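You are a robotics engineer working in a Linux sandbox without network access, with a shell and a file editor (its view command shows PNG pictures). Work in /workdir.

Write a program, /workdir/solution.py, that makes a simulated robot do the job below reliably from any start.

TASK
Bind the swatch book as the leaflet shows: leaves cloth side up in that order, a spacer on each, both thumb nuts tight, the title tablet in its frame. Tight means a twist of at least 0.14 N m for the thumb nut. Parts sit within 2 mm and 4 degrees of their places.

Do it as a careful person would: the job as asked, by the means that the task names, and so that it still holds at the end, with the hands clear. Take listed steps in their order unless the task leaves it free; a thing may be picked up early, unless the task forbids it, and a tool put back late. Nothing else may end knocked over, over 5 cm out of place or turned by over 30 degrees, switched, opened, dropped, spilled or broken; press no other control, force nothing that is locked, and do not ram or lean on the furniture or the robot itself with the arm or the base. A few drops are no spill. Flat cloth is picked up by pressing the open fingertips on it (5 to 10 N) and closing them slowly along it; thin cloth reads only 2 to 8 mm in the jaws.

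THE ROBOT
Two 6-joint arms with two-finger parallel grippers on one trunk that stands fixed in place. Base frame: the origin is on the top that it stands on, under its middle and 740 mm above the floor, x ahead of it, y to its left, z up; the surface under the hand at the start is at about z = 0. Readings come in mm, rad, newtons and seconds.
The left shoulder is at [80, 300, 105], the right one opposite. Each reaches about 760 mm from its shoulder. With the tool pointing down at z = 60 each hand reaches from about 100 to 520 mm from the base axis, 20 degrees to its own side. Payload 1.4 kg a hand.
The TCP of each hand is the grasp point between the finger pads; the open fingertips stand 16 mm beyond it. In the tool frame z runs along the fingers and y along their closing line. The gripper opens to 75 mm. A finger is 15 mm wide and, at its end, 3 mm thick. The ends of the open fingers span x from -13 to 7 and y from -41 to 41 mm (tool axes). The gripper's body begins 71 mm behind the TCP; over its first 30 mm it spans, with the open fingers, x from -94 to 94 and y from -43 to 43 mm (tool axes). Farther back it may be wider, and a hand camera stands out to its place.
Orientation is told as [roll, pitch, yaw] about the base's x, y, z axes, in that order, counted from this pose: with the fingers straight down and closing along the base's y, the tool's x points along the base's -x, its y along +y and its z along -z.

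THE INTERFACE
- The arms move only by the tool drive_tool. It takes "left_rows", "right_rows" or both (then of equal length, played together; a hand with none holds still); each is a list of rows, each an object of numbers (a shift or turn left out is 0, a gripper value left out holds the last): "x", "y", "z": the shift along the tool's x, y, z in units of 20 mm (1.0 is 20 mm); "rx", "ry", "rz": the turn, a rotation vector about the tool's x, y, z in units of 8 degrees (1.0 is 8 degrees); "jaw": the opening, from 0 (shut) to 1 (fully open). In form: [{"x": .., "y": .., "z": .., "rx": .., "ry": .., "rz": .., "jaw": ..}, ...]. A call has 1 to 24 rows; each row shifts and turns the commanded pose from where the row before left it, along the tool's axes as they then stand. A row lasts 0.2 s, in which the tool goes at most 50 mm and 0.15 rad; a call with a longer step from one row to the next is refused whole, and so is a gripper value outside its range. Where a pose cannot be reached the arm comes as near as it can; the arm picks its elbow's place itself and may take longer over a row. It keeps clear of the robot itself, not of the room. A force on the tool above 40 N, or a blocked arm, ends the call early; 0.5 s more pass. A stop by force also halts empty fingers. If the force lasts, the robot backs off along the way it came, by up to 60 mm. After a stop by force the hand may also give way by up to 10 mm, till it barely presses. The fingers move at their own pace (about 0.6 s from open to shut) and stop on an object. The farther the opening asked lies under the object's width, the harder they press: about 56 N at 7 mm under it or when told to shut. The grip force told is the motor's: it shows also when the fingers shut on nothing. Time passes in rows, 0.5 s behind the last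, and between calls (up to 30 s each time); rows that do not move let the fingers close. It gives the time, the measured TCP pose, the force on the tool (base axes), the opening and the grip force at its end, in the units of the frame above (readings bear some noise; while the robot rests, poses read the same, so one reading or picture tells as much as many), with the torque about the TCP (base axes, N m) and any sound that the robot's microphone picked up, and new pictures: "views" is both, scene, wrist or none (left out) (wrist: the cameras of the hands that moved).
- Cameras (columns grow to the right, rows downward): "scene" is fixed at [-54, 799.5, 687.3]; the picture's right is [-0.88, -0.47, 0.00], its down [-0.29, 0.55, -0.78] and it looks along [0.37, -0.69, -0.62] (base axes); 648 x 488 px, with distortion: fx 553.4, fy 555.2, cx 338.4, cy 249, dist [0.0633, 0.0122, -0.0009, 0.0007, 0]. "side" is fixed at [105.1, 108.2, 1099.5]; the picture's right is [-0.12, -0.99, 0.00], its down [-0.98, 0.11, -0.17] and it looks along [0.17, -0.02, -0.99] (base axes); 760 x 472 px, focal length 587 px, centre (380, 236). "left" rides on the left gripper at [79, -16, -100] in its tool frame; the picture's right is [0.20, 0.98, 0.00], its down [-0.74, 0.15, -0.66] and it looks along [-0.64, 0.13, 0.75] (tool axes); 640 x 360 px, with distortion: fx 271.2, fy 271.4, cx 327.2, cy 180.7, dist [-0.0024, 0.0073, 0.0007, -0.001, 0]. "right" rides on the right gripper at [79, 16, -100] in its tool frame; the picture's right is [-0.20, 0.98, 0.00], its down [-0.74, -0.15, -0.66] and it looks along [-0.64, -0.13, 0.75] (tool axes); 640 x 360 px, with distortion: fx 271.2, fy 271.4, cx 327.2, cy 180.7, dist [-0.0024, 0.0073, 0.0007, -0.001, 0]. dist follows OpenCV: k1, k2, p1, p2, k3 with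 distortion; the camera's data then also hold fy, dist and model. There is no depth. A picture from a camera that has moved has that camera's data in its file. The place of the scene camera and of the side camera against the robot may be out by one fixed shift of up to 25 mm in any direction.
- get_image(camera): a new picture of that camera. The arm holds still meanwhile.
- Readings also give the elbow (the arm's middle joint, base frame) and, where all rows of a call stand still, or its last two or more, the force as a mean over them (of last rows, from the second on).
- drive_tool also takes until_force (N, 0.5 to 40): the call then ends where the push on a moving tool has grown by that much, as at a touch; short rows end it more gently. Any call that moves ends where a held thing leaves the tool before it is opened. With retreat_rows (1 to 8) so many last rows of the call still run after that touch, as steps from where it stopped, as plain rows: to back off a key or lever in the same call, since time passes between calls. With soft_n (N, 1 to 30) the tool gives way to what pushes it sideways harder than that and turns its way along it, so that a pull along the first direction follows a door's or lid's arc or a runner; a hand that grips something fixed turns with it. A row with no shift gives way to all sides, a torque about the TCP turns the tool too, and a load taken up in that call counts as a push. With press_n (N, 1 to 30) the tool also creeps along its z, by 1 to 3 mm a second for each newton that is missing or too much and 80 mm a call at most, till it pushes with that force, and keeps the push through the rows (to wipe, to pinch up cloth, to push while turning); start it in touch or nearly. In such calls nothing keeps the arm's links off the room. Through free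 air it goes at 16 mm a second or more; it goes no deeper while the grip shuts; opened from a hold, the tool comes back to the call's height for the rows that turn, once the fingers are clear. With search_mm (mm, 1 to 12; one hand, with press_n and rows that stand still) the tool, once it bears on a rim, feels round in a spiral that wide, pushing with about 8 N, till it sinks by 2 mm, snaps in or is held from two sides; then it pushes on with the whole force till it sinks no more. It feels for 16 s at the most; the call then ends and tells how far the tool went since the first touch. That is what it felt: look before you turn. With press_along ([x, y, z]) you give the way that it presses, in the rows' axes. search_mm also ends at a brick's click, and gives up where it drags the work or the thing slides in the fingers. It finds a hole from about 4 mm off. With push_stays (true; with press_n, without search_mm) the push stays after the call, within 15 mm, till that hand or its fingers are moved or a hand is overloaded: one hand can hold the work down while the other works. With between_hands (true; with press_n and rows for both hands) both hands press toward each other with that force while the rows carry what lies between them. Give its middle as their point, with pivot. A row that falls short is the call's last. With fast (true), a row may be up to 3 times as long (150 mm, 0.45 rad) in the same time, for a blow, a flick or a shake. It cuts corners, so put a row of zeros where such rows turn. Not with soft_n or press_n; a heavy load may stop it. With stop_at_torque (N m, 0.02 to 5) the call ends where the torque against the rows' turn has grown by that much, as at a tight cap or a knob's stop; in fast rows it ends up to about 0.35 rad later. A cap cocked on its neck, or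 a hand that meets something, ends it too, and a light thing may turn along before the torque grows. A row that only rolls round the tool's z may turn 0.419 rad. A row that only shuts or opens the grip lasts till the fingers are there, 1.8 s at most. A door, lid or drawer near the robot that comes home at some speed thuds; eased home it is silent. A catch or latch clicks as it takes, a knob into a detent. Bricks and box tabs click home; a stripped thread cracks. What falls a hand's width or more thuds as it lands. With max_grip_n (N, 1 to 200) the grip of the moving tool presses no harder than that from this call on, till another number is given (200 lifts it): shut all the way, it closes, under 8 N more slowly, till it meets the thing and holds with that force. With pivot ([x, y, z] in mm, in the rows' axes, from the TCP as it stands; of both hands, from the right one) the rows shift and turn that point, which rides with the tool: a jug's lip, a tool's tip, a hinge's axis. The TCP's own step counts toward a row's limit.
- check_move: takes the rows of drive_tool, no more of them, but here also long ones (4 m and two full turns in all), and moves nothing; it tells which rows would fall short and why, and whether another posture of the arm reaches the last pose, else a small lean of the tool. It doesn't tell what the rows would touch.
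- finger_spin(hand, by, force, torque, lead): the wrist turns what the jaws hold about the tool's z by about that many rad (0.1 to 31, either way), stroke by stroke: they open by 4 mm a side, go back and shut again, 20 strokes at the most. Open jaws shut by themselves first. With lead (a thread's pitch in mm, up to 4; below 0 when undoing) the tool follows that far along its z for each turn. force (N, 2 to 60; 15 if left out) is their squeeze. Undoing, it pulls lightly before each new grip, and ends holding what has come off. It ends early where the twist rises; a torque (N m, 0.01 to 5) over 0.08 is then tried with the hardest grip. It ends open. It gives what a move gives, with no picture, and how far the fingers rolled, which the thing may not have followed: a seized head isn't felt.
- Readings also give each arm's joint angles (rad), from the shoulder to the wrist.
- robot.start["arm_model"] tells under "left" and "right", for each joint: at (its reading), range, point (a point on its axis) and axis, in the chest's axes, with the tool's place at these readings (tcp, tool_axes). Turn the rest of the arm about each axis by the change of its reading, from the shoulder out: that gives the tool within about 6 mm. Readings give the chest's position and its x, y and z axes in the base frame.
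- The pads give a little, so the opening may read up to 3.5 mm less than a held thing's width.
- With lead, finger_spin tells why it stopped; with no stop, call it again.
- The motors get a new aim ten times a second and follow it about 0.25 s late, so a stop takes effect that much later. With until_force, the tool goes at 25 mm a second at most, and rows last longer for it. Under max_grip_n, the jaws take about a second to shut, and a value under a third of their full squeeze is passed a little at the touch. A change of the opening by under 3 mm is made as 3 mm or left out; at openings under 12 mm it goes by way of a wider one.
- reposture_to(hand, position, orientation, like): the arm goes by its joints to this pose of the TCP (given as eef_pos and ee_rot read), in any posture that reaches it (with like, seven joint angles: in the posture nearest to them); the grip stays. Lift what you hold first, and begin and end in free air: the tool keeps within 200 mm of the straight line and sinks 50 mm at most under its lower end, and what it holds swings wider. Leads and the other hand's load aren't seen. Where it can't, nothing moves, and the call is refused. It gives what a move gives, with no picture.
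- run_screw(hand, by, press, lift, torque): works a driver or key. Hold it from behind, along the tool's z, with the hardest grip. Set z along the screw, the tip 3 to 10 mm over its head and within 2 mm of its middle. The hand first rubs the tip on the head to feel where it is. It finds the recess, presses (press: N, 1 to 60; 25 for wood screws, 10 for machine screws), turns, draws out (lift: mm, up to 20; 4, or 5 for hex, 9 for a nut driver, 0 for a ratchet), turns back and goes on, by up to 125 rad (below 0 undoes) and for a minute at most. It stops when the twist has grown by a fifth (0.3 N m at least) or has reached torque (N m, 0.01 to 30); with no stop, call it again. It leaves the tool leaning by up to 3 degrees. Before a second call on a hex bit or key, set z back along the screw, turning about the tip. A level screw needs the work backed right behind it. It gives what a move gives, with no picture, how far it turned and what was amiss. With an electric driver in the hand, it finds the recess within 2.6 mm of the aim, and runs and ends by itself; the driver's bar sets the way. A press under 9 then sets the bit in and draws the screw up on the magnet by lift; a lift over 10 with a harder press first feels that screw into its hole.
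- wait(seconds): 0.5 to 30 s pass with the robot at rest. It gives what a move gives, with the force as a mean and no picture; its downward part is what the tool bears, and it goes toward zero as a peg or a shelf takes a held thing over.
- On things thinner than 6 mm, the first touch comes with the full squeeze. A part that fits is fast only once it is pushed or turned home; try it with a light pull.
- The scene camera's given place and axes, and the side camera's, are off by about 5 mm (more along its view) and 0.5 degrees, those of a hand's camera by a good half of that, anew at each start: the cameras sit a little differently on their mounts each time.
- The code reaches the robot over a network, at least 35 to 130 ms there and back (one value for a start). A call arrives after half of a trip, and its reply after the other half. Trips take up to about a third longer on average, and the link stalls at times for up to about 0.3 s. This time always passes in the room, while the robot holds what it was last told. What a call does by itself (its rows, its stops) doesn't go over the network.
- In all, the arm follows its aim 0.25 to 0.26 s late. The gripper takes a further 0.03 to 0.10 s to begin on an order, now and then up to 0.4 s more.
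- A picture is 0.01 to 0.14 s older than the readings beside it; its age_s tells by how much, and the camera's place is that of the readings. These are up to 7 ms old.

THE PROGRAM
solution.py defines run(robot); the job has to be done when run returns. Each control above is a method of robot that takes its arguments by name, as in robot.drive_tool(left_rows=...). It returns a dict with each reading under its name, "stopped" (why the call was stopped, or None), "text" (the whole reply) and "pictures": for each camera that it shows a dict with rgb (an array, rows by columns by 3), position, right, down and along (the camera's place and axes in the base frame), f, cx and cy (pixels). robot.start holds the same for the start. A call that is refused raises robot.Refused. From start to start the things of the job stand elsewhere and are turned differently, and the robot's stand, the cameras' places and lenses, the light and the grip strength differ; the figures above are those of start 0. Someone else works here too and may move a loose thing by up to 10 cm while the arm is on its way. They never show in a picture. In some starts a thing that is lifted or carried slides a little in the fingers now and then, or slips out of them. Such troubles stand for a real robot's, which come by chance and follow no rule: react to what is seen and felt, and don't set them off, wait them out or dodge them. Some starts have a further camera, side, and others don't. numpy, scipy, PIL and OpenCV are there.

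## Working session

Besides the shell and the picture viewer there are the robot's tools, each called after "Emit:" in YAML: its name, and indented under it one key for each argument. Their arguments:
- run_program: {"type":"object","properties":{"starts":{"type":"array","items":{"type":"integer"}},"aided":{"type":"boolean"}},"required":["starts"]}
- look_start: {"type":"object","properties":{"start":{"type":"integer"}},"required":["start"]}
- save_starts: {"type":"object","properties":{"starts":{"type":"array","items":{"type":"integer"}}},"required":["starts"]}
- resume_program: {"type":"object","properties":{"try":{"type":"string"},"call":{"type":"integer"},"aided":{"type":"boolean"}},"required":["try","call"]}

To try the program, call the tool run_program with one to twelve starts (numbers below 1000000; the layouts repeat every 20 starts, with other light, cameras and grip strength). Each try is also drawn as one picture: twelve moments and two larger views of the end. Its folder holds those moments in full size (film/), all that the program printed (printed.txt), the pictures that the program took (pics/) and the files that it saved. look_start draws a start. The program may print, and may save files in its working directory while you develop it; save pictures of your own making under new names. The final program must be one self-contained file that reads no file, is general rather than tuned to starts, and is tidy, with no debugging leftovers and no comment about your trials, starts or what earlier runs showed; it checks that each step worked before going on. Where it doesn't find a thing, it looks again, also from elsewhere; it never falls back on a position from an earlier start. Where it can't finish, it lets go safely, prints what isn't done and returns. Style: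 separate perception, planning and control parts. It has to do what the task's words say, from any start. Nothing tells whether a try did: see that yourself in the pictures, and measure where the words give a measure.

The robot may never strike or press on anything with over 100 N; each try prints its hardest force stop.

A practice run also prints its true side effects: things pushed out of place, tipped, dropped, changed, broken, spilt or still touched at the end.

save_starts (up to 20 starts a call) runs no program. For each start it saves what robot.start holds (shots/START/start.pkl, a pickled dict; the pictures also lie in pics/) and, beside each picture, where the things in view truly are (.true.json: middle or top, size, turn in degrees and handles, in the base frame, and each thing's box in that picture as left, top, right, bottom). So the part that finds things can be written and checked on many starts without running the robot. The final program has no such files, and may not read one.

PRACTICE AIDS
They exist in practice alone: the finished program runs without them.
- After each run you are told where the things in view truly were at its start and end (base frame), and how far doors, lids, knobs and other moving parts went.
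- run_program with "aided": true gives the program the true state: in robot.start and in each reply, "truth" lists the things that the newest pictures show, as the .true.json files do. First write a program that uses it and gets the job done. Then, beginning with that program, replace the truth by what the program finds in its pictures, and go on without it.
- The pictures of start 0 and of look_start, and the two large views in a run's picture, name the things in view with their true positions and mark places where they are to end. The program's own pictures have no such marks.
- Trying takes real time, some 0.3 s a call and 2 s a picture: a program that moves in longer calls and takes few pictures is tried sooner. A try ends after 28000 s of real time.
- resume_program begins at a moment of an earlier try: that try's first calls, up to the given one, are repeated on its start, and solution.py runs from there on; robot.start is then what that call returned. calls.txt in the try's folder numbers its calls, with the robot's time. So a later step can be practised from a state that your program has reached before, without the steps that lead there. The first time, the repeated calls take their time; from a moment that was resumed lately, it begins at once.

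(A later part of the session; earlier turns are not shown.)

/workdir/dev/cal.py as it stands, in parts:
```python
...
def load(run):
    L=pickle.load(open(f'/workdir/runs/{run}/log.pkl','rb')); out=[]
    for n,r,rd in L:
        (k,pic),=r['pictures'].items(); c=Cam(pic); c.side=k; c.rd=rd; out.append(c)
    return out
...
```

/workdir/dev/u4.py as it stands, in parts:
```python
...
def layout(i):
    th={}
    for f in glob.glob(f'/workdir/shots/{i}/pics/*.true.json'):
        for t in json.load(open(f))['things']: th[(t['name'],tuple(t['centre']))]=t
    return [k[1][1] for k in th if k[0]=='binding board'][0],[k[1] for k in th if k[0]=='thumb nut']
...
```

```bash
cd /workdir && cat src/4_kinematics.py src/5_planner.py src/6_arm.py
```

```text
# ======================================================================================================
# Planning: where an arm can go, and where it truly is
# ======================================================================================================

JOINTS = [0, 1, 3, 4, 5, 6]  # of the seven readings, those of real joints


class Chain:
    """An arm's kinematics as the robot tells them."""

    def __init__(self, model, chest):
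        self.home, self.limits = np.array(model["at"])[JOINTS], np.array(model["range"])[JOINTS]
        self.axes, self.points = unit(np.array(model["axis"])[JOINTS]), np.array(model["point"])[JOINTS] + chest
        self.tool = pose(Rotation.from_matrix(np.array(model["tool_axes"]).T).as_matrix(), np.add(model["tcp"], chest))

    def forward(self, joints):
        """The tool's pose and its twist per radian of each joint."""
        rotation, shift = np.eye(3), np.zeros(3)
        axes, points = np.zeros((2, 6, 3))
        for k, (axis, point, angle) in enumerate(zip(self.axes, self.points, joints - self.home)):
            axes[k], points[k] = rotation @ axis, rotation @ point + shift
            rotation = rotation @ turn(axis * angle)
            shift = points[k] - rotation @ point
        tool = pose(rotation, shift) @ self.tool
        return tool, np.vstack([np.cross(axes, tool[:3, 3] - points).T, axes.T])

    def solve(self, target, seed=None):
        """Joint angles for a pose, regardless of their limits, or None."""
        if seed is None:
            reach = target[:3, 3] - self.points[0]
            bearing, yaw = np.arctan2(reach[1], reach[0]), np.arctan2(-target[0, 1], target[1, 1])
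            seed = self.home + np.array([bearing, 0, 0, 0, 0, wrapped(yaw - bearing)]) * self.axes[:, 2]
        joints, weights = np.array(seed, float), np.array([1, 1, 1, 200, 200, 200])
        for _ in range(25):
            tool, jacobian = self.forward(joints)
            error, jacobian = twist_between(tool, target) * weights, jacobian * weights[:, None]
            if length(error) < 0.01:
                return np.r_[joints[:5], wrapped(joints[5])]
            step = np.linalg.solve(jacobian.T @ jacobian + 25 * np.eye(6), jacobian.T @ error)
            joints += step * min(1, 0.5 / np.abs(step).max())
        return None

    def margin(self, joints):
        """How far the joints are from their limits."""
        return min((joints - self.limits[:, 0]).min(), (self.limits[:, 1] - joints).min())


class Calibration:
    """A Kalman filter for how the tool's true pose differs from what the motors read.

    Its state holds offsets of the joints, a shift of the arm's foot, a twist of the tool, and a last twist
    that holds only near the pose of the latest picture.
    """

    LOCAL = np.array([0.7, 0.7, 0.7, 0.25 * DEG, 0.25 * DEG, 0.25 * DEG])
    PICTURE = np.array([0.15, 0.15, 0.15, 0.05 * DEG, 0.05 * DEG, 0.05 * DEG])

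    def __init__(self, chain):
        self.chain, self.state, self.last_fix = chain, np.zeros(21), chain.tool
        joints = np.array([1.5, 1.0, 1.0, 2.5, 2.5, 2.5]) * DEG
        self.covariance = np.diag(np.r_[joints, [8, 8, 8], [0.7] * 3, [0.25 * DEG] * 3, self.LOCAL] ** 2)

    def nearness(self, tool):
        twist = twist_between(self.last_fix, tool)
        return np.exp(-(length(twist[:3]) + 150 * length(twist[3:])) / 200)

    def lasting(self, joints, state):
        bent = shifted(self.chain.forward(joints + state[:6])[0], state[6:9])
        return bent @ pose(turn(state[12:15]), state[9:12])

    def tool(self, joints):
        tool = self.lasting(joints, self.state)
        return nudged(tool, self.state[15:] * self.nearness(tool))

    def joints_for(self, target, seed=None):
        state = self.state
        bent = nudged(target, -state[15:] * self.nearness(target)) @ inverse(pose(turn(state[12:15]), state[9:12]))
        joints = self.chain.solve(shifted(bent, -state[6:9]), seed)
        return None if joints is None else joints - state[:6]

    def camera(self, joints, mount, state):
        """The camera's pose for a state, and its slopes."""
        poses = [nudged(self.lasting(joints, other), other[15:]) @ mount
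                 for other in np.vstack([state, state + 1e-4 * np.eye(21)])]
        return poses[0], np.array([twist_between(poses[0], other) for other in poses[1:]]).T / 1e-4

    def expect(self, joints, mount):
        """Moves the filter to the pose of a new picture; gives the camera's pose and covariance."""
        tool = self.lasting(joints, self.state)
        kept = np.r_[np.ones(15), np.full(6, self.nearness(tool))]
        self.state, self.last_fix = self.state * kept, tool
        self.covariance = self.covariance * np.outer(kept, kept) + np.diag((1 - kept ** 2) * np.r_[np.zeros(15), self.LOCAL] ** 2)
        camera, slopes = self.camera(joints, mount, self.state)
        return camera, slopes @ self.covariance @ slopes.T + np.diag(self.PICTURE ** 2)

    def learn(self, joints, mount, seen, covariance):
        """Takes in the camera's pose and covariance after a fit that began with what expect gave."""
        state = self.state
        for _ in range(3):
            camera, slopes = self.camera(joints, mount, state)
            expected = slopes @ self.covariance @ slopes.T + np.diag(self.PICTURE ** 2)
            gain = self.covariance @ slopes.T @ np.linalg.inv(expected)
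            state = self.state + gain @ (twist_between(camera, seen) + slopes @ (state - self.state))
        self.state, self.covariance = state, self.covariance - gain @ (expected - covariance) @ gain.T


# ======================================================================================================
# Planning: grips, and free spots where a part is put down to be gripped anew
# ======================================================================================================

TRAVEL_HEIGHT = 68.0  # fingertips and load pass over the posts at this height
JAW_ROOM = 13.0  # how much wider than a part the jaws open


def tool_at_tips(point, yaw, lean):
    """The tool's pose with the lowest bit of the fingertips at a point."""
    tool = tool_pose((0, 0, 0), yaw, lean)
    lowest = min(carry(tool, (x, 0, FINGERTIP))[2] for x in (6.9, FINGER_SECTIONS[0][1]))
    corner = carry(tool, (np.clip(15 * lean, -4, 5), 0, FINGERTIP))
    return shifted(tool, np.subtract(point, (*corner[:2], lowest)))


@functools.lru_cache(maxsize=None)
def hand_hull(opening):
    return Body("hand", hand_shape(opening) + [box((-94, 100), 43, (-125, -71), "finger")], np.eye(4))


def gap(body, others):
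    """A lower bound of a body's distance from others, up to 30 mm."""
    points, least = body.points(), 30.0
    low, high = points.min(axis=0) - least, points.max(axis=0) + least
    for other in others:
        theirs = other.points()
        if np.all(theirs.max(axis=0) > low) and np.all(theirs.min(axis=0) < high):
            least = min(least, other.distance(points).min(), body.distance(theirs).min())
    return least


class Planner:
    """Grips are poses of a part in the tool's frame."""

    def __init__(self, scene, arms):
        self.scene, self.arms = scene, arms
        self.ignored = []

    def obstacles(self, part):
        return [body for body in self.scene.bodies + self.scene.fixtures if body is not part and body not in self.ignored]

    def grips(self, part, place, last):
        """Ways to take a part that lies at a place, the best first; last ones are fit for mounting it."""
        room = place[2, 3] - self.scene.floor(carry(place, part.middle))
        if part.kind == "nut":
            stations, height = [0], 4.5
            yaws, leans = range(0, 360, 30), [0] if last else [0, 20, 32]
        elif part.kind == "tablet":
            stations, height = [0, -10], 1.8 if room > 2 else 0.5
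            yaws, leans = [0] if last else [0, 180], [0, 15, 25, 32]
        else:
            height = -3.0 if room > 5 else 0.0
            if part.kind == "spacer":
                stations, yaws = [0], [0, 180]
            else:
                stations, yaws = ([5, -12, 22], [0]) if last else ([60, 30, 90, 5, 120], [0, 180])
            leans = [0, 12, 22] if last else [0, 20, -20, 30, -30]
        return [inverse(tool_at_tips((station, 0, height), yaw * DEG, lean * DEG))
                for lean in leans for station in stations for yaw in yaws]

    def can_hold(self, arm, part, place, grip, clearance=2.5):
        """Whether the arm gets down to a part at a place with this grip, the open hand touching nothing."""
        tool = place @ inverse(grip)
        if not (arm.reaches(tool) and arm.reaches(shifted(tool, UP * max(TRAVEL_HEIGHT + 3 - place[2, 3], 25)), 0.02)):
            return False
        hand = hand_hull(part.width + JAW_ROOM).at(shifted(tool, UP * (clearance + 0.3)))
        return gap(hand, self.obstacles(part)) > clearance

    def spots(self, part, room):
        """Level places on the board with room around the part, those between the arms first."""
        book, feet = self.scene.board.pose, np.array([arm.chain.points[0] for arm in self.arms])
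        grid = carry(book, list(itertools.product(np.arange(BOARD_X[0], BOARD_X[1], 12.0),
                                                  np.arange(BOARD_Y[0] + 20, BOARD_Y[1] - 20, 6.0), [BOARD_TOP])))
        reach = length(grid[:, None] - feet)
        grid = grid[np.argsort(reach.max(axis=1))][:np.sum(reach[:, 0] < 520)]
        free = ClearanceMap(self.obstacles(part), BOARD_TOP + 1)
        outline = np.unique(part.skeleton * (1, 1, 0), axis=0)
        turns = [flat(yaw=heading(book) + yaw * DEG) for yaw in sorted(range(-180, 180, 10), key=abs)]
        for position in grid[free.at(grid) > part.width / 2 + room]:
            for turned in turns:
                place = shifted(turned, position - carry(turned, part.middle * (1, 1, 0)))
                if free.at(carry(place, outline)).min() > room:
                    yield place

    def tips_on_board(self, part, place, grip):
        tips = [(0, side * (part.width + JAW_ROOM) / 2, FINGERTIP) for side in (1, -1)]
        return self.scene.over_board(carry(place @ inverse(grip), tips), inset=3).all()

    def next_carry(self, part, goal):
        """The arm and grip for the next carry, and where to put the part down: None if it can go to its goal."""
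        mounter = self.arms[0]

        def fit_for_goal(place):
            return [grip for grip in self.grips(part, place, last=True) if self.goal_for(part, goal, grip) is not None]

        for grip in fit_for_goal(part.pose):
            if self.can_hold(mounter, part, part.pose, grip):
                return mounter, grip, None
        takes = [(arm, grip) for grip in self.grips(part, part.pose, last=False) for arm in self.arms
                 if self.can_hold(arm, part, part.pose, grip)]
        last_grips = fit_for_goal(flat(*self.scene.board.position[:2], BOARD_TOP))
        for room in (14, 7) if takes else ():
            for spot in self.spots(part, room):
                if any(self.tips_on_board(part, spot, grip) and self.can_hold(mounter, part, spot, grip, 5)
                       for grip in last_grips):
                    for arm, grip in takes:
                        if self.can_hold(arm, part, self.release_place(part, spot, grip), grip, 3):
                            return arm, grip, spot
        return None

    def release_place(self, part, spot, grip):
        """Where a part is let go over a spot, so that the fingertips stay above what it will lie on."""
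        tips = carry(spot @ inverse(grip), [(x, 0, FINGERTIP) for x in (6.9, FINGER_SECTIONS[0][1])])
        return shifted(spot, UP * max(0.0, spot[2, 3] - tips[:, 2].min()))

    def goal_for(self, part, goal, grip):
        """The goal, turned as far as the part's symmetry lets it, for the mounting arm with this grip; or None."""
        if part.kind == "nut":
            return flat(*goal[:3, 3], heading(goal) + heading(grip @ pose(FINGERS_DOWN)) * -1)
        if part.kind == "spacer" and grip[0, 0] > 0:
            goal = goal @ flat(yaw=np.pi)
        place = self.release_place(part, goal, grip)
        tool = place @ inverse(grip)
        reached = self.arms[0].reaches(tool) and self.arms[0].reaches(shifted(tool, UP * (TRAVEL_HEIGHT + 3 - place[2, 3])), 0.02)
        return goal if reached else None


class ClearanceMap:
    """The horizontal distance from all that stands higher than a level."""

    CELL = 2.0
    CORNER = np.array([-100.0, -800.0])

    def __init__(self, bodies, level):
        free = np.ones((800, 450), np.uint8)
        for body in bodies:
            for solid in body.shape:
                corners = carry(body.pose, solid.corners)
                if corners[:, 2].max() > level:
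                    cells = ((corners[:, :2] - self.CORNER) / self.CELL).round().astype(np.int32)
                    cv2.fillConvexPoly(free, cv2.convexHull(cells), 0)
        self.distance = cv2.distanceTransform(free, cv2.DIST_L2, 5) * self.CELL

    def at(self, points):
        cells = ((points[..., :2] - self.CORNER) / self.CELL).round().astype(int)
        cells = np.clip(cells, 0, np.array(self.distance.shape[::-1]) - 1)
        return self.distance[cells[..., 1], cells[..., 0]]


# ======================================================================================================
# Control: one arm
# ======================================================================================================

STILL = {"x": 0.0}


def camera_pose(data):
    axes = np.stack([data["right"], data["down"], data["along"]], axis=1)
    return pose(Rotation.from_matrix(axes).as_matrix(), data["position"])


def row_between(start, end):
    step = inverse(start) @ end
    values = np.r_[step[:3, 3] / 20, turn_vector(step[:3, :3]) / (8 * DEG)]
    return dict(zip(("x", "y", "z", "rx", "ry", "rz"), values.tolist()))


def rows_along(poses, pace):
    """Rows through these poses, each at most pace mm long."""
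    rows = []
    for start, end in zip(poses, poses[1:]):
        twist = twist_between(start, end)
        count = int(max(length(twist[:3]) / pace, length(twist[3:]) / min(0.13, pace / 100))) + 1
        steps = [nudged(start, twist * k / count) for k in range(count + 1)]
        rows += [row_between(a, b) for a, b in zip(steps, steps[1:])]
    return rows


class Arm:
    """An arm with its gripper and camera. Its poses are true ones, as far as the calibration knows."""

    def __init__(self, robot, side):
        self.robot, self.side = robot, side
        self.chain = Chain(robot.start["arm_model"][side], np.array(robot.start["chest position"]))
        self.calibration = Calibration(self.chain)
        self.load, self.grip = None, None  # the held body and its pose in the tool's frame
        self.note(robot.start)
        self.mount = self.told_mount = inverse(self.read_pose) @ camera_pose(robot.start["pictures"][side])

    def note(self, reply):
        """Takes in the readings of a reply."""
        reading = {key[len(self.side) + 1:]: value for key, value in reply.items() if key.startswith(self.side)}
        self.reply = reply
        self.opening, self.joints = reading["gripper_width"], np.array(reading["joint angles"])[JOINTS]
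        self.note_pose(pose(Rotation.from_euler("xyz", reading["ee_rot"]).as_matrix() @ FINGERS_DOWN, reading["eef_pos"]))

    def note_pose(self, read_pose):
        joints = self.chain.solve(read_pose, self.joints)
        self.read_pose, self.joints = read_pose, self.joints if joints is None else joints
        if self.load:
            self.load.pose = self.pose @ self.grip

    @property
    def pose(self):
        return self.calibration.tool(self.joints)

    def reaches(self, target, margin=0.06):
        joints = self.calibration.joints_for(target)
        return joints is not None and self.chain.margin(joints) > margin

    def joints_for(self, target):
        joints = self.calibration.joints_for(target)
        if joints is None or self.chain.margin(joints) < -0.01:
            raise Trouble(f"the {self.side} arm does not reach {target[:3, 3].round()}")
        return joints

    def drive(self, rows, **options):
        """Plays rows; tells whether they ran to their end."""
        for first in range(0, len(rows), 24):
            self.note(self.robot.drive_tool(**{self.side + "_rows": rows[first:first + 24]}, **options))
            if self.reply["stopped"]:
                return False
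        return True

    def move(self, target, pace=25.0, **options):
        """Goes straight to a pose."""
        goal = self.chain.forward(self.joints_for(target))[0]
        return self.drive(rows_along([self.read_pose, goal], pace) + [STILL], **options)

    def swing(self, target):
        """Goes to a pose by turning all joints evenly, without dipping below either end."""
        goal = self.joints_for(target)
        count = int(np.abs(goal - self.joints).max() / 0.07) + 1
        path = [self.chain.forward(joints)[0] for joints in np.linspace(self.joints, goal, count + 1)]
        for tool, height in zip(path, np.linspace(path[0][2, 3], path[-1][2, 3], count + 1)):
            tool[2, 3] = max(tool[2, 3], height)
        return self.drive(rows_along(path, 45.0))

    def settle(self, target, tolerance=1.0, tries=4):
        """Moves to a pose and corrects what the soft joints leave over."""
        for _ in range(tries):
            error = twist_between(self.pose, target)
            if length(error[:3]) < tolerance and length(error[3:]) < tolerance * DEG:
                break
            self.move(target)

    def set_jaws(self, opening, force=200):
        self.drive([{"jaw": float(np.clip(opening / FULL_OPENING, 0, 1))}], max_grip_n=force)

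    def snapshot(self):
        data = self.robot.get_image(camera=self.side)["pictures"][self.side]
        self.note_pose(camera_pose(data) @ inverse(self.told_mount))
        return data

    def calibrate_mount(self):
        """Finds how the camera sits from the fingers that it sees."""
        covariance = np.diag(np.r_[[3.5] * 3, [0.3 * DEG] * 3] ** 2)
        for opening in (30, FULL_OPENING):
            self.set_jaws(opening)
            picture = Picture(self.snapshot(), self.mount)
            picture.covered[int(picture.centre[1] + 0.33 * picture.focal[1]):] = 1
            hand = Body("hand", hand_shape(self.opening), np.eye(4))
            fit = Fit(picture, covariance, [hand])
            fit.search_camera([hand])
            fit.refine()
            self.mount, covariance = picture.pose, fit.covariance + 0.01 * covariance
```

```bash
cd /workdir && cat build.py dev/x1.py dev/x2.py dev/logproxy.py dev/stub.py dev/u4.py dev/util.py dev/grid.py tab.py
```

```text
import glob,sys
src=''.join(open(f).read() for f in sorted(glob.glob('/workdir/src/[0-9]*.py')))
open('/workdir/dev/sol.py','w').write(src)
if len(sys.argv)>1:
    extra='' if sys.argv[1]=='final' else ''.join('\n\n'+open(f).read() for f in sys.argv[1:])
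    open('/workdir/solution.py','w').write(src+extra)
DATA=[]
def look(arm,B,focus=(),tag=''):
    prior,cov=arm.calibration.expect(arm.joints,arm.mount)
    data=arm.snapshot();pic=Picture(data,prior)
    pic.cover(Body('hand',hand_shape(arm.opening),prior@inverse(arm.mount)),3)
    if arm.load: arm.load.pose=prior@inverse(arm.mount)@arm.grip
    before={b:b.pose for b in B}
    f=Fit(pic,cov,B);marks=[b for b in B if not b.held and b not in focus]
    if cov[3,3]+cov[4,4]>(1*DEG)**2: f.search_camera(marks);f.search_camera(marks,0.3)
    else: f.search_camera(marks)
    for b in focus: f.search_body(b)
    f.refine()
    arm.calibration.learn(arm.joints,arm.mount,pic.pose,f.covariance)
    cv2.imwrite('o%03d.jpg'%arm.robot.n,overlay(pic,B))
    DATA.append((arm.robot.n,data,pic.pose,arm.mount,arm.opening,arm.joints,[(b.name,b.pose,b.slack,b.held) for b in B]))
    print('look',arm.robot.n,tag,'innov',tw(prior,pic.pose),'sd',np.sqrt(np.diag(f.covariance))*[1,1,1,57,57,57],{b.name:(f.count[b],round(float(f.support[b]),2)) for b in B if f.count[b]>25})
    for b in B:
        if b.held:
            g=arm.mount@inverse(pic.pose)@b.pose;print('    grip change',tw(arm.grip,g));arm.grip=g;b.pose=arm.pose@g
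        elif b in focus: print('    ',b.name,'moved',tw(before[b],b.pose));b.pose=flat(*b.position[:2],before[b][2,3],heading(b.pose))
        else: b.pose=before[b]
def st(arm,tag,target):
    r=arm.reply;k=arm.side;print(arm.robot.n,tag,'err',tw(target,arm.pose),'F',r[k+'_contact_force'],'w',arm.opening,r[k+'_grasp_force'])
def pick(arm,B,b,gx,depth,yaw=0,force=30,width=54):
    G=lambda h:tool_pose(carry(b.pose,[gx,0,FINGERTIP-depth+h]),heading(b.pose)+yaw)
    arm.swing(G(70));arm.set_jaws(width+18);arm.move(G(40));look(arm,B,[b],'hover')
    arm.settle(G(14),1.0);st(arm,'low',G(14));look(arm,B,[b],'low')
    arm.move(G(0),8);st(arm,'down',G(0));arm.settle(G(0),0.8,2);st(arm,'down',G(0));look(arm,B,[b],'down')
    arm.set_jaws(0,force);st(arm,'shut',G(0))
    arm.load,arm.grip,b.held,b.slack=b,inverse(G(0))@b.pose,True,((1.5,.7,1.5),(1.5,2,1))
    arm.move(G(20),10);arm.move(G(70));st(arm,'up',G(70));look(arm,B,[b],'held')
def insert(arm,B,b,z):
    back=B[1];T=lambda h:flat(*back.position[:2],h,heading(back.pose))@inverse(arm.grip)
    arm.swing(T(85));arm.move(T(62));look(arm,B,[b],'over');
    for h in (57,53):
        arm.move(T(h));st(arm,'h%d'%h,T(h))
    for i in range(3):
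        look(arm,B,[b],'near');st(arm,'near',T(53))
        e=tw(T(53),arm.pose)
        if length(e[:2])<.6 and abs(e[5])<.6: break
        arm.move(T(53))
    arm.move(T(42),4);st(arm,'in',T(42));look(arm,B,[b],'in')
    arm.move(T(z+4),8);st(arm,'bottom',T(z+4));look(arm,B,[b],'bottom')
    arm.set_jaws(70);arm.load=None;b.held=False;b.pose=flat(*back.position[:2],z,heading(back.pose));b.slack=((.5,.5,.3),(.3,.3,.6))
    arm.move(shifted(arm.pose,UP*60));look(arm,B,[b,back],'after')
def run(robot):
    robot=Proxy(robot);B=scene_of(90);N={b.name:b for b in B}
    arm=Arm(robot,'left');m=arm.mount;arm.calibrate_mount();print('mount',tw(m,arm.mount))
    try:
        for p,y in (((330,200,150),0),((300,150,150),-60),((330,150,100),-90),((300,380,120),20)):
            arm.swing(tool_pose(p,y*DEG));look(arm,B);print(arm.calibration.state*np.r_[[57.3]*6,[1]*6,[57.3]*3,1,1,1,[57.3]*3])
        pick(arm,B,N['yellow'],5,3);insert(arm,B,N['yellow'],10.5)
        pick(arm,B,B[8],0,3);insert(arm,B,B[8],13)
        b=N['purple'];pick(arm,B,b,5,3)
        spot=flat(240,100,6,-90*DEG);T=lambda h:shifted(spot,UP*h)@inverse(arm.grip)
        arm.swing(T(70));arm.move(T(20));look(arm,B,[b]);arm.move(T(3.5),8);st(arm,'put',T(3.5));arm.set_jaws(72)
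        arm.load=None;b.held=False;b.pose=spot;b.slack=((2,2,.15),(.15,.15,1.5));arm.move(shifted(arm.pose,UP*60))
        pick(arm,B,b,5,1);insert(arm,B,b,16)
    finally:
        _pk.dump(DATA,open('data.pkl','wb'));arm.robot=None;_pk.dump(dict(cal=(arm.calibration.state,arm.calibration.covariance,arm.calibration.last_fix),mount=arm.mount),open('state.pkl','wb'))
def run(robot):
    robot=Proxy(robot);arm=Arm(robot,'left')
    def st(tag,T): print('%-8s'%tag,arm.reply['t'],tw(T,arm.read_pose)[:3],end=' | ')
    for p,y in (((353,395,30),0),((330,100,40),-90)):
        T=tool_pose(p,y*DEG)
        for pace,still in ((8,0),(8,2),(3,0),(3,2),(25,2),(8,0)):
            arm.swing(shifted(T,UP*45));arm.move(shifted(T,UP*14));st('14',shifted(T,UP*14))
            rows=rows_along([arm.read_pose,T],pace)+[{}]*0+[{'x':0}]*still
            arm.drive(rows);st('p%d s%d'%(pace,still),T)
            arm.note(robot.wait(seconds=1));st('wait',T)
            arm.drive([{'x':0}]);st('still',T)
            arm.set_jaws(70,30);st('jaw',T)
            arm.set_jaws(75);st('jaw',T);print()
import pickle as _pk
np.set_printoptions(precision=2,suppress=True,linewidth=220)
class Proxy:
    def __init__(s,robot): s._r=robot; s.start=robot.start; s.n=0; s.Refused=robot.Refused
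    def __getattr__(s,k):
        f=getattr(s._r,k)
        def call(**kw):
            s.n+=1; r=f(**kw)
            if r.get('stopped'): print('   STOPPED',s.n,k,r['stopped'])
            return r
        return call
def overlay(pic,bodies,scene=None,k=2,gamma=0.7):
    im=np.clip((pic.rgb[...,::-1]/255)**gamma*255,0,255).astype(np.uint8)
    im=cv2.resize(im,None,fx=k,fy=k,interpolation=cv2.INTER_CUBIC)
    o=Outline(pic,bodies,scene or bodies)
    if len(o.points):
        off,f=o.matches(2.0)
        for p,a,b in zip(o.pixels,off,f):
            cv2.circle(im,tuple(np.round(((p+.5)*k-.5)*16).astype(int)),16,(0,255,0) if b and abs(a)<1 else (0,255,255) if b else (0,0,255),-1,cv2.LINE_AA,4)
    return im
def tw(a,b): return twist_between(a,b)*[1,1,1,57.3,57.3,57.3]
def scene_of(by):
    book=flat(330,by+57,0,-90*DEG)
    S=((1,1,.15),(.15,.15,.5))
    B=[Body('board',board_shape(),book),Body('back',back_cover_shape(),shifted(book,UP*6),((.4,.4,.05),(.05,.05,.2)))]
    for c,dy in dict(yellow=215,purple=305,blue=395,red=-305,green=-395).items(): B.append(Body(c,leaf_shape(c),flat(353,by+dy,14),S))
    B.append(Body('front',front_cover_shape(),flat(353,by-215,14),S))
    for dy in (160,270,380,-270,-380): B.append(Body('spacer',spacer_shape(),flat(255,by+dy,14,-90*DEG),S))
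    B.append(Body('tablet',tablet_shape(),flat(455,by+80,14,-90*DEG),S))
    return B
def fill_scene(scene,by,nuts):
    scene.anchor(flat(330,by+57,0,-90*DEG))
    for c,dy in dict(yellow=215,purple=305,blue=395,red=-305,green=-395).items(): scene.parts.append(Part('leaf',flat(353,by+dy,14),c))
    scene.parts.append(Part('front cover',flat(353,by-215,14)))
    for dy in (160,270,380,-270,-380): scene.parts.append(Part('spacer',flat(255,by+dy,14,-90*DEG)))
    scene.parts.append(Part('tablet',flat(455,by+80,14,-90*DEG)))
    for p in scene.parts:
        lo,hi=p.skeleton.min(0),p.skeleton.max(0)
        scene.fixtures.append(Body('riser',[box((lo[0]+4,hi[0]-4),min(hi[1]-7,10),(-8,-.5),'block')],p.pose))
    for x,y,z in nuts: scene.parts.append(Part('nut',flat(x,y,z-7)))
    scene.fixtures.append(Body('trunk',[Cylinder(0,60,(0,300),'finger')],np.eye(4)))
    scene.fixtures.append(Body('leaflet',[Solid([(x,y,z) for y in(-240,240) for x,z in((0,0),(120,0),(100,300))],'card')],flat(555,by)))
from util import *
import json,glob
exec(open('/workdir/dev/stub.py').read())
def layout(i):
    th={}
    for f in glob.glob(f'/workdir/shots/{i}/pics/*.true.json'):
        for t in json.load(open(f))['things']: th[(t['name'],tuple(t['centre']))]=t
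    return [k[1][1] for k in th if k[0]=='binding board'][0],[k[1] for k in th if k[0]=='thumb nut']
def desc(place,grip):
    T=place@inverse(grip);loc=inverse(grip)
    return 'st%d yaw%d lean%d'%(loc[0,3],np.arctan2(-T[0,1],T[1,1])/DEG,np.arcsin(-T[2,0])/DEG)
if __name__=='__main__':
  for i in map(int,sys.argv[1:]):
    class R: start=pickle.load(open(f'/workdir/shots/{i}/start.pkl','rb'))
    by,nuts=layout(i);sc=Scene();fill_scene(sc,by,nuts);P=Planner(sc,[Arm(R,'left'),Arm(R,'right')]);print(i,by,nuts)
    for p in sc.parts:
        goal=shifted(sc.back_cover.pose,UP*20)
        if p.kind=='tablet': goal=goal@flat(100,0,16)
        t=time.time();r=P.next_carry(p,goal);t=time.time()-t
        if r is None: print('   ',p.name,'NONE',round(t,1));continue
        a,g,s=r;print('   ',p.name,a.side,desc(p.pose,g),'' if s is None else ('->',s[:2,3],round(heading(s)/DEG)),round(t,1),end='')
        if s is not None:
            keep=p.pose;p.pose=s;r=P.next_carry(p,goal);p.pose=keep;print(' then',desc(s,r[1]),end='')
        print()
import sys; sys.path.insert(0,'/workdir/dev')
from sol import *
from grid import grid
import pickle, time
np.set_printoptions(precision=2,suppress=True,linewidth=200)
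def read_pose(rd,s): return pose(Rotation.from_euler('xyz',rd[s+'_ee_rot']).as_matrix()@FINGERS_DOWN,rd[s+'_eef_pos'])
def data_pose(d):
    u,_,vt=np.linalg.svd(np.stack([d['right'],d['down'],d['along']],1));return pose(u@vt,d['position'])
def overlay(pic,bodies,scene=None,k=2,gamma=0.7):
    im=np.clip((pic.rgb[...,::-1]/255)**gamma*255,0,255).astype(np.uint8)
    im=cv2.resize(im,None,fx=k,fy=k,interpolation=cv2.INTER_CUBIC)
    cs,_=cv2.findContours(cv2.resize(pic.covered,None,fx=k,fy=k,interpolation=cv2.INTER_NEAREST),cv2.RETR_LIST,cv2.CHAIN_APPROX_NONE)
    cv2.drawContours(im,cs,-1,(255,150,0),1)
    o=Outline(pic,bodies,scene or bodies)
    if len(o.points):
        off,f=o.matches(2.0)
        for p,a,b in zip(o.pixels,off,f):
            cv2.circle(im,tuple(np.round(((p+.5)*k-.5)*16).astype(int)),16 if k<3 else 24,(0,255,0) if b and abs(a)<1 else (0,255,255) if b else (0,0,255),-1,cv2.LINE_AA,4)
    return im
def scene_of(by):
    book=flat(330,by+57,0,-90*DEG)
    S=((1,1,.15),(.15,.15,.5))
    B=[Body('board',board_shape(),book),Body('back',back_cover_shape(),shifted(book,UP*6),((.4,.4,.05),(.05,.05,.2)))]
    for c,dy in dict(yellow=215,purple=305,blue=395,red=-305,green=-395).items(): B.append(Body(c,leaf_shape(c),flat(353,by+dy,14),S))
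    B.append(Body('front',front_cover_shape(),flat(353,by-215,14),S))
    for dy in (160,270,380,-270,-380): B.append(Body('spacer',spacer_shape(),flat(255,by+dy,14,-90*DEG),S))
    B.append(Body('tablet',tablet_shape(),flat(455,by+80,14,-90*DEG),S))
    return B
import sys,cv2,numpy as np
def grid(ims,cols,out,scale=1,labels=None):
    ims=[cv2.resize(i,None,fx=scale,fy=scale,interpolation=cv2.INTER_CUBIC if scale>1 else cv2.INTER_AREA) if scale!=1 else i.copy() for i in ims]
    h=max(i.shape[0] for i in ims);w=max(i.shape[1] for i in ims)
    rows=(len(ims)+cols-1)//cols
    g=np.zeros((rows*h,cols*w,3),np.uint8)
    for k,i in enumerate(ims):
        if i.ndim==2: i=cv2.cvtColor(i,cv2.COLOR_GRAY2BGR)
        if labels: cv2.putText(i,str(labels[k]),(5,18),0,0.55,(0,255,255),1)
        g[k//cols*h:k//cols*h+i.shape[0],k%cols*w:k%cols*w+i.shape[1]]=i
    cv2.imwrite(out,g)
if __name__=='__main__':
    out,cols,scale=sys.argv[1],int(sys.argv[2]),float(sys.argv[3])
    fs=sys.argv[4:]
    grid([cv2.imread(f) for f in fs],cols,out,scale,[f.split('/')[-1][:-4] for f in fs])
import json,pickle,glob,numpy as np
for i in range(20):
    th={}
    for f in glob.glob(f'shots/{i}/pics/*.true.json'):
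        for t in json.load(open(f))['things']:
            th[(t['name'],tuple(t['centre']))]=t
    s=pickle.load(open(f'shots/{i}/start.pkl','rb'))
    print('== start',i, 'scene',s['pictures']['scene']['position'],s['pictures']['scene']['rgb'].shape,round(s['pictures']['scene']['f']),'side',s['pictures']['side']['position'] if 'side' in s['pictures'] else None, s['pictures']['side']['rgb'].shape, s['pictures']['left']['f'], s['pictures']['left']['rgb'].shape)
    print('  '+'; '.join(f"{k[0].replace(' swatch leaf','').replace('card ','')} {int(k[1][0])},{int(k[1][1])},{int(k[1][2])} y{int(t['yaw'])}" for k,t in sorted(th.items())))
```

View /workdir/start0/pics/000_scene.png

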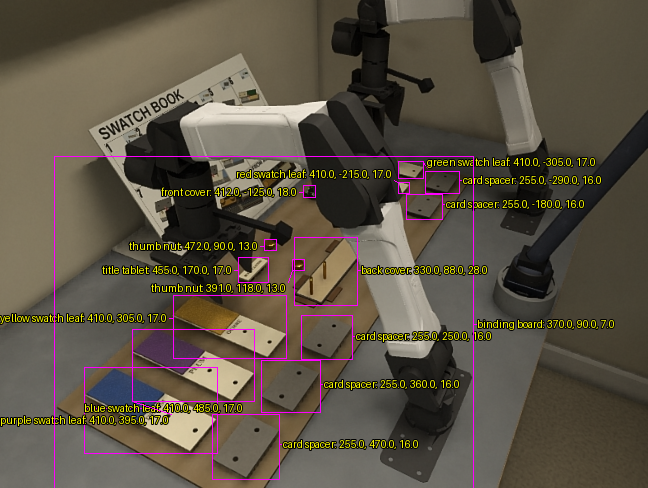

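```bash
cd /workdir && python build.py && cd dev && python - <<'E'
from u4 import *
for i in range(20):
    by,n=layout(i);print(i,by,n)
import json
print(json.load(open('/workdir/shots/3/pics/000_side.true.json')) if glob.glob('/workdir/shots/3/pics/000_side.true.json') else glob.glob('/workdir/shots/3/pics/*'))
E
```

```text
0 90.0 [(472.0, 90.0, 13.0), (391.0, 118.0, 13.0)]
1 -10.0 [(405.0, 113.0, 13.0), (220.0, -100.0, 13.0)]
2 90.0 [(272.0, 45.0, 13.0), (239.0, -64.0, 13.0)]
3 40.0 [(467.0, 192.0, 13.0), (562.0, -287.0, 7.0)]
4 40.0 [(381.0, -97.0, 13.0), (258.0, 68.0, 13.0)]
5 90.0 [(297.0, -57.0, 13.0), (210.0, 134.0, 13.0)]
6 40.0 [(239.0, 44.0, 13.0), (442.0, 58.0, 13.0)]
7 40.0 [(432.0, -48.0, 13.0), (227.0, 63.0, 13.0)]
8 90.0 [(250.0, 169.0, 13.0), (225.0, 81.0, 13.0)]
9 40.0 [(399.0, 41.0, 13.0), (408.0, -35.0, 13.0)]
10 40.0 [(197.0, -131.0, 8.0), (360.0, 198.0, 13.0)]
11 -10.0 [(361.0, -141.0, 13.0), (433.0, -1.0, 13.0)]
12 40.0 [(193.0, 126.0, 11.0), (435.0, -17.0, 13.0)]
13 40.0 [(325.0, -86.0, 13.0), (398.0, 198.0, 13.0)]
14 -10.0 [(317.0, 135.0, 13.0), (505.0, 96.0, 13.0)]
15 90.0 [(385.0, 17.0, 13.0), (395.0, 171.0, 13.0)]
16 40.0 [(499.0, -69.0, 13.0), (392.0, 25.0, 13.0)]
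17 40.0 [(272.0, 125.0, 13.0), (226.0, -124.0, 13.0)]
18 40.0 [(453.0, -114.0, 13.0), (480.0, -38.0, 13.0)]
19 -10.0 [(483.0, -85.0, 13.0), (388.0, 2.0, 13.0)]
{'time_s': 0.0, 'things': [{'name': 'red swatch leaf', 'centre': [410.0, -265.0, 17.0], 'size': [190.0, 54.0, 6.0], 'yaw': 0.0, 'tilt': 0, 'foot_top_z': [14.0, 20.0], 'box': [502, 118, 550, 215]}, {'name': 'card spacer', 'centre': [255.0, 420.0, 16.0], 'size': [76.0, 54.0, 3.0], 'yaw': -90.0, 'tilt': 0, 'foot_top_z': [14.0, 17.0]}, {'name': 'yellow swatch leaf', 'centre': [410.0, 255.0, 17.0], 'size': [190.0, 54.0, 6.0], 'yaw': 0.0, 'tilt': 0, 'foot_top_z': [14.0, 20.0], 'box': [233, 152, 267, 253]}, {'name': 'card spacer', 'centre': [255.0, 310.0, 16.0], 'size': [76.0, 54.0, 3.0], 'yaw': -90.0, 'tilt': 0, 'foot_top_z': [14.0, 17.0], 'box': [206, 269, 247, 304]}, {'name': 'green swatch leaf', 'centre': [410.0, -355.0, 17.0], 'size': [190.0, 54.0, 6.0], 'yaw': 0.0, 'tilt': 0, 'foot_top_z': [14.0, 20.0], 'box': [551, 129, 598, 209]}, {'name': 'card spacer', 'centre': [255.0, 200.0, 16.0], 'size': [76.0, 54.0, 3.0], 'yaw': -90.0, 'tilt': 0, 'foot_top_z': [14.0, 17.0], 'box': [263, 261, 309, 297]}, {'name': 'blue swatch leaf', 'centre': [410.0, 435.0, 17.0], 'size': [190.0, 54.0, 6.0], 'yaw': 0.0, 'tilt': 0, 'foot_top_z': [14.0, 20.0]}, {'name': 'card spacer', 'centre': [255.0, -230.0, 16.0], 'size': [76.0, 54.0, 3.0], 'yaw': -90.0, 'tilt': 0, 'foot_top_z': [14.0, 17.0], 'box': [500, 230, 547, 265]}, {'name': 'purple swatch leaf', 'centre': [410.0, 345.0, 17.0], 'size': [190.0, 54.0, 6.0], 'yaw': 0.0, 'tilt': 0, 'foot_top_z': [14.0, 20.0], 'box': [184, 179, 217, 258]}, {'name': 'card spacer', 'centre': [255.0, -340.0, 16.0], 'size': [76.0, 54.0, 3.0], 'yaw': -90.0, 'tilt': 0, 'foot_top_z': [14.0, 17.0], 'box': [559, 222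, 607, 256]}, {'name': 'front cover', 'centre': [412.0, -175.0, 18.0], 'size': [194.0, 56.0, 7.0], 'yaw': 0.0, 'tilt': 0, 'foot_top_z': [14.0, 21.0], 'box': [454, 121, 502, 222]}, {'name': 'title tablet', 'centre': [455.0, 120.0, 17.0], 'size': [64.0, 22.0, 5.0], 'yaw': -90.0, 'tilt': 0, 'foot_top_z': [14.0, 19.0], 'box': [301, 161, 336, 177]}, {'name': 'thumb nut', 'centre': [467.0, 192.0, 13.0], 'size': [22.0, 22.0, 14.0], 'yaw': -56.0, 'tilt': 0, 'foot_top_z': [6.0, 20.0], 'box': [273, 162, 286, 174]}, {'name': 'thumb nut', 'centre': [562.0, -287.0, 7.0], 'size': [22.0, 22.0, 14.0], 'yaw': -133.0, 'tilt': 180, 'foot_top_z': [0.0, 14.0], 'box': [514, 89, 521, 101]}, {'name': 'binding board', 'centre': [370.0, 40.0, 7.0], 'size': [900.0, 330.0, 14.0], 'yaw': -90.0, 'tilt': 0, 'foot_top_z': [0.0, 14.0], 'box': [121, 107, 609, 330]}, {'name': 'back cover', 'centre': [330.0, 38.0, 28.0], 'size': [194.0, 56.0, 44.0], 'yaw': -90.0, 'tilt': 0, 'foot_top_z': [6.0, 50.0], 'box': [316, 207, 425, 250]}]}
```

```bash
cd /workdir/dev && timeout 500 python u4.py 3 4 5 6 7 8 9 10 11 12 13 14 15 16 17 18 19 | grep -v "nut" | cut -c1-120 | grep -E "^[0-9]|NONE|->" | head -120
```

```text
3 40.0 [(467.0, 192.0, 13.0), (562.0, -287.0, 7.0)]
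    red leaf right st120 yaw0 lean0 ('->', array([239.2 ,  -5.87]), -80) 1.5 then st5 yaw-80 lean0
    green leaf right st120 yaw0 lean0 ('->', array([239.2 ,  -5.87]), -80) 1.5 then st5 yaw-80 lean0
    front cover left st0 yaw180 lean-29 ('->', array([241.35,  92.1 ]), -100) 0.7 then st5 yaw-100 lean0
    spacer right st0 yaw90 lean0 ('->', array([225.1,  -2. ]), -150) 0.1 then st0 yaw-149 lean0
    spacer right st0 yaw90 lean0 ('->', array([225.1,  -2. ]), -150) 0.1 then st0 yaw-149 lean0
4 40.0 [(381.0, -97.0, 13.0), (258.0, 68.0, 13.0)]
    red leaf right st120 yaw0 lean0 ('->', array([239.2 ,  -5.87]), -80) 0.9 then st5 yaw-80 lean0
    green leaf right st120 yaw0 lean0 ('->', array([239.2 ,  -5.87]), -80) 0.8 then st5 yaw-80 lean0
    front cover right st60 yaw0 lean0 ('->', array([ 191.  , -144.25]), 10) 1.5 then st4 yaw10 lean12
    spacer right st0 yaw90 lean0 ('->', array([225.1,  -2. ]), -150) 0.1 then st0 yaw-149 lean0
    spacer right st0 yaw90 lean0 ('->', array([225.1,  -2. ]), -150) 0.1 then st0 yaw-149 lean0
5 90.0 [(297.0, -57.0, 13.0), (210.0, 134.0, 13.0)]
    red leaf right st90 yaw0 lean0 ('->', array([407.2 ,  80.13]), -80) 0.8 then st5 yaw-80 lean0
    green leaf right st90 yaw0 lean0 ('->', array([407.2 ,  80.13]), -80) 0.8 then st5 yaw-80 lean0
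    spacer right st0 yaw90 lean0 ('->', array([225.1,   0. ]), -150) 0.1 then st0 yaw-149 lean0
6 40.0 [(239.0, 44.0, 13.0), (442.0, 58.0, 13.0)]
    red leaf right st120 yaw0 lean0 ('->', array([495.1,  31. ]), -90) 2.5 then st-13 yaw-90 lean22
    green leaf right st120 yaw0 lean0 ('->', array([495.1,  31. ]), -90) 2.4 then st-13 yaw-90 lean22
    front cover right st60 yaw0 lean0 ('->', array([ 191.  , -144.25]), 10) 1.0 then st4 yaw10 lean12
    spacer right st0 yaw-90 lean0 ('->', array([225.1, -14. ]), -30) 0.1 then st0 yaw-30 lean0
    spacer right st0 yaw-90 lean0 ('->', array([225.1, -14. ]), -30) 0.1 then st0 yaw-30 lean0
7 40.0 [(432.0, -48.0, 13.0), (227.0, 63.0, 13.0)]
    red leaf right st120 yaw0 lean0 ('->', array([239.2 ,  -5.87]), -80) 0.7 then st5 yaw-80 lean0
    green leaf right st120 yaw0 lean0 ('->', array([239.2 ,  -5.87]), -80) 0.7 then st5 yaw-80 lean0
    front cover right st60 yaw0 lean0 ('->', array([ 191.  , -144.25]), 10) 1.3 then st4 yaw10 lean12
    spacer right st0 yaw90 lean0 ('->', array([225.1,  -2. ]), -150) 0.1 then st0 yaw-149 lean0
    spacer right st0 yaw90 lean0 ('->', array([225.1,  -2. ]), -150) 0.1 then st0 yaw-149 lean0
8 90.0 [(250.0, 169.0, 13.0), (225.0, 81.0, 13.0)]
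    red leaf right st90 yaw0 lean0 ('->', array([407.2 ,  80.13]), -80) 0.6 then st5 yaw-80 lean0
    green leaf right st90 yaw0 lean0 ('->', array([407.2 ,  80.13]), -80) 0.6 then st5 yaw-80 lean0
    spacer right st0 yaw90 lean0 ('->', array([225.1,   0. ]), -150) 0.1 then st0 yaw-149 lean0
9 40.0 [(399.0, 41.0, 13.0), (408.0, -35.0, 13.0)]
    red leaf right st120 yaw0 lean0 ('->', array([239.2 ,  -5.87]), -80) 1.5 then st5 yaw-80 lean0
    green leaf right st120 yaw0 lean0 ('->', array([239.2 ,  -5.87]), -80) 1.5 then st5 yaw-80 lean0
    front cover left st0 yaw180 lean-29 ('->', array([241.35,  92.1 ]), -100) 0.7 then st5 yaw-100 lean0
    spacer right st0 yaw90 lean0 ('->', array([225.1,  -2. ]), -150) 0.1 then st0 yaw-149 lean0
    spacer right st0 yaw90 lean0 ('->', array([225.1,  -2. ]), -150) 0.1 then st0 yaw-149 lean0
10 40.0 [(197.0, -131.0, 8.0), (360.0, 198.0, 13.0)]
    red leaf right st120 yaw0 lean0 ('->', array([239.2 ,  -5.87]), -80) 1.1 then st5 yaw-80 lean0
    green leaf right st120 yaw0 lean0 ('->', array([239.2 ,  -5.87]), -80) 1.1 then st5 yaw-80 lean0
    front cover left st0 yaw180 lean-29 ('->', array([241.35,  92.1 ]), -100) 0.6 then st5 yaw-100 lean0
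    spacer right st0 yaw90 lean0 ('->', array([225.1,  -2. ]), -150) 0.1 then st0 yaw-149 lean0
    spacer right st0 yaw90 lean0 ('->', array([225.1,  -2. ]), -150) 0.1 then st0 yaw-149 lean0
11 -10.0 [(361.0, -141.0, 13.0), (433.0, -1.0, 13.0)]
    red leaf right st90 yaw0 lean0 ('->', array([239.2 , -43.87]), -80) 1.6 then st5 yaw-80 lean0
    green leaf right st90 yaw0 lean0 ('->', array([239.2 , -43.87]), -80) 1.5 then st5 yaw-80 lean0
    front cover right st120 yaw0 lean0 ('->', array([243.1, -53. ]), -90) 1.7 then st5 yaw-90 lean0
    spacer right st0 yaw90 lean0 ('->', array([225.1,  -4. ]), -150) 0.1 then st0 yaw-149 lean0
    spacer right st0 yaw90 lean0 ('->', array([225.1,  -4. ]), -150) 0.1 then st0 yaw-149 lean0
12 40.0 [(193.0, 126.0, 11.0), (435.0, -17.0, 13.0)]
    red leaf right st120 yaw0 lean0 ('->', array([239.2 ,  -5.87]), -80) 1.3 then st5 yaw-80 lean0
    green leaf right st120 yaw0 lean0 ('->', array([239.2 ,  -5.87]), -80) 1.3 then st5 yaw-80 lean0
    front cover left st0 yaw180 lean-29 ('->', array([245.28,   5.44]), -110) 0.8 then st5 yaw-110 lean0
    spacer right st0 yaw90 lean0 ('->', array([225.1,  -2. ]), -150) 0.1 then st0 yaw-149 lean0
    spacer right st0 yaw90 lean0 ('->', array([225.1,  -2. ]), -150) 0.1 then st0 yaw-149 lean0
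13 40.0 [(325.0, -86.0, 13.0), (398.0, 198.0, 13.0)]
    red leaf right st120 yaw0 lean0 ('->', array([239.2 ,  -5.87]), -80) 1.4 then st5 yaw-80 lean0
    green leaf right st120 yaw0 lean0 ('->', array([239.2 ,  -5.87]), -80) 1.4 then st5 yaw-80 lean0
    front cover left st0 yaw180 lean-29 ('->', array([241.35,  92.1 ]), -100) 0.7 then st5 yaw-100 lean0
    spacer right st0 yaw90 lean0 ('->', array([225.1,  -2. ]), -150) 0.1 then st0 yaw-149 lean0
    spacer right st0 yaw90 lean0 ('->', array([225.1,  -2. ]), -150) 0.1 then st0 yaw-149 lean0
14 -10.0 [(317.0, 135.0, 13.0), (505.0, 96.0, 13.0)]
    red leaf right st90 yaw0 lean0 ('->', array([239.2 , -43.87]), -80) 1.6 then st5 yaw-80 lean0
    green leaf right st90 yaw0 lean0 ('->', array([239.2 , -43.87]), -80) 1.6 then st5 yaw-80 lean0
    front cover right st120 yaw0 lean0 ('->', array([243.1, -53. ]), -90) 1.7 then st5 yaw-90 lean0
    spacer right st0 yaw90 lean0 ('->', array([225.1,  -4. ]), -150) 0.1 then st0 yaw-149 lean0
    spacer right st0 yaw90 lean0 ('->', array([225.1,  -4. ]), -150) 0.1 then st0 yaw-149 lean0
15 90.0 [(385.0, 17.0, 13.0), (395.0, 171.0, 13.0)]
    red leaf right st90 yaw0 lean0 ('->', array([431.2 ,  80.13]), -80) 1.8 then st5 yaw-80 lean0
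    green leaf right st90 yaw0 lean0 ('->', array([431.2 ,  80.13]), -80) 1.8 then st5 yaw-80 lean0
    spacer right st0 yaw90 lean0 ('->', array([225.1,   0. ]), -150) 0.1 then st0 yaw-149 lean0
16 40.0 [(499.0, -69.0, 13.0), (392.0, 25.0, 13.0)]
    red leaf right st120 yaw0 lean0 ('->', array([239.2 ,  -5.87]), -80) 1.5 then st5 yaw-80 lean0
    green leaf right st120 yaw0 lean0 ('->', array([239.2 ,  -5.87]), -80) 1.5 then st5 yaw-80 lean0
    front cover left st0 yaw180 lean-29 ('->', array([241.35,  92.1 ]), -100) 0.7 then st5 yaw-100 lean0
    spacer right st0 yaw90 lean0 ('->', array([225.1,  -2. ]), -150) 0.1 then st0 yaw-149 lean0
    spacer right st0 yaw90 lean0 ('->', array([225.1,  -2. ]), -150) 0.1 then st0 yaw-149 lean0
17 40.0 [(272.0, 125.0, 13.0), (226.0, -124.0, 13.0)]
    red leaf right st60 yaw0 lean0 ('->', array([407.2 ,  30.13]), -80) 0.6 then st-12 yaw-80 lean0
    green leaf right st60 yaw0 lean0 ('->', array([407.2 ,  30.13]), -80) 0.6 then st-12 yaw-80 lean0
    front cover left st0 yaw180 lean-29 ('->', array([427.35,  32.1 ]), -100) 0.5 then st4 yaw-100 lean12
    spacer right st0 yaw90 lean0 ('->', array([225.1,  -2. ]), -150) 0.1 then st0 yaw-149 lean0
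    spacer right st0 yaw90 lean0 ('->', array([225.1,  -2. ]), -150) 0.1 then st0 yaw-149 lean0
18 40.0 [(453.0, -114.0, 13.0), (480.0, -38.0, 13.0)]
    red leaf right st120 yaw0 lean0 ('->', array([239.2 ,  -5.87]), -80) 1.4 then st5 yaw-80 lean0
    green leaf right st120 yaw0 lean0 ('->', array([239.2 ,  -5.87]), -80) 1.4 then st5 yaw-80 lean0
    front cover left st0 yaw180 lean-29 ('->', array([241.35,  92.1 ]), -100) 0.7 then st5 yaw-100 lean0
    spacer right st0 yaw90 lean0 ('->', array([225.1,  -2. ]), -150) 0.1 then st0 yaw-149 lean0
    spacer right st0 yaw90 lean0 ('->', array([225.1,  -2. ]), -150) 0.1 then st0 yaw-149 lean0
19 -10.0 [(483.0, -85.0, 13.0), (388.0, 2.0, 13.0)]
    red leaf right st90 yaw0 lean0 ('->', array([239.2 , -43.87]), -80) 1.6 then st5 yaw-80 lean0
    green leaf right st90 yaw0 lean0 ('->', array([239.2 , -43.87]), -80) 1.6 then st5 yaw-80 lean0
    front cover right st120 yaw0 lean0 ('->', array([243.1, -53. ]), -90) 1.8 then st5 yaw-90 lean0
    spacer right st0 yaw90 lean0 ('->', array([225.1,  -4. ]), -150) 0.1 then st0 yaw-149 lean0
    spacer right st0 yaw90 lean0 ('->', array([225.1,  -4. ]), -150) 0.1 then st0 yaw-149 lean0
```

```bash
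cd /workdir && ls runs/003_start0/pics runs/004_start0/pics runs/006_start3/pics | head -80; python dev/grid.py v/a.png 4 0.6 $(for i in 0 1 2 3 4 5 6 7 8 9; do echo shots/$i/pics/000_left.png shots/$i/pics/000_right.png; done)
```

```text
runs/003_start0/pics:
000_left.json
000_left.png
000_right.json
000_right.png
000_scene.json
000_scene.png
000_side.json
000_side.png
007_left.json
007_left.png
009_left.json
009_left.png
011_left.json
011_left.png
013_left.json
013_left.png
016_left.json
016_left.png
018_left.json
018_left.png
020_left.json
020_left.png
023_left.json
023_left.png
025_left.json
025_left.png
027_left.json
027_left.png
030_left.json
030_left.png
032_left.json
032_left.png
035_right.json
035_right.png
037_right.json
037_right.png
039_right.json
039_right.png
040_side.json
040_side.png

runs/004_start0/pics:
000_left.json
000_left.png
000_right.json
000_right.png
000_scene.json
000_scene.png
000_side.json
000_side.png
003_left.json
003_left.png
005_left.json
005_left.png
008_left.json
008_left.png
010_left.json
010_left.png
012_left.json
012_left.png
014_left.json
014_left.png
016_left.json
016_left.png
018_left.json
018_left.png
021_left.json
021_left.png
023_left.json
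023_left.png
025_left.json
025_left.png
027_left.json
027_left.png
030_left.json
030_left.png
032_left.json
032_left.png
034_left.json
```

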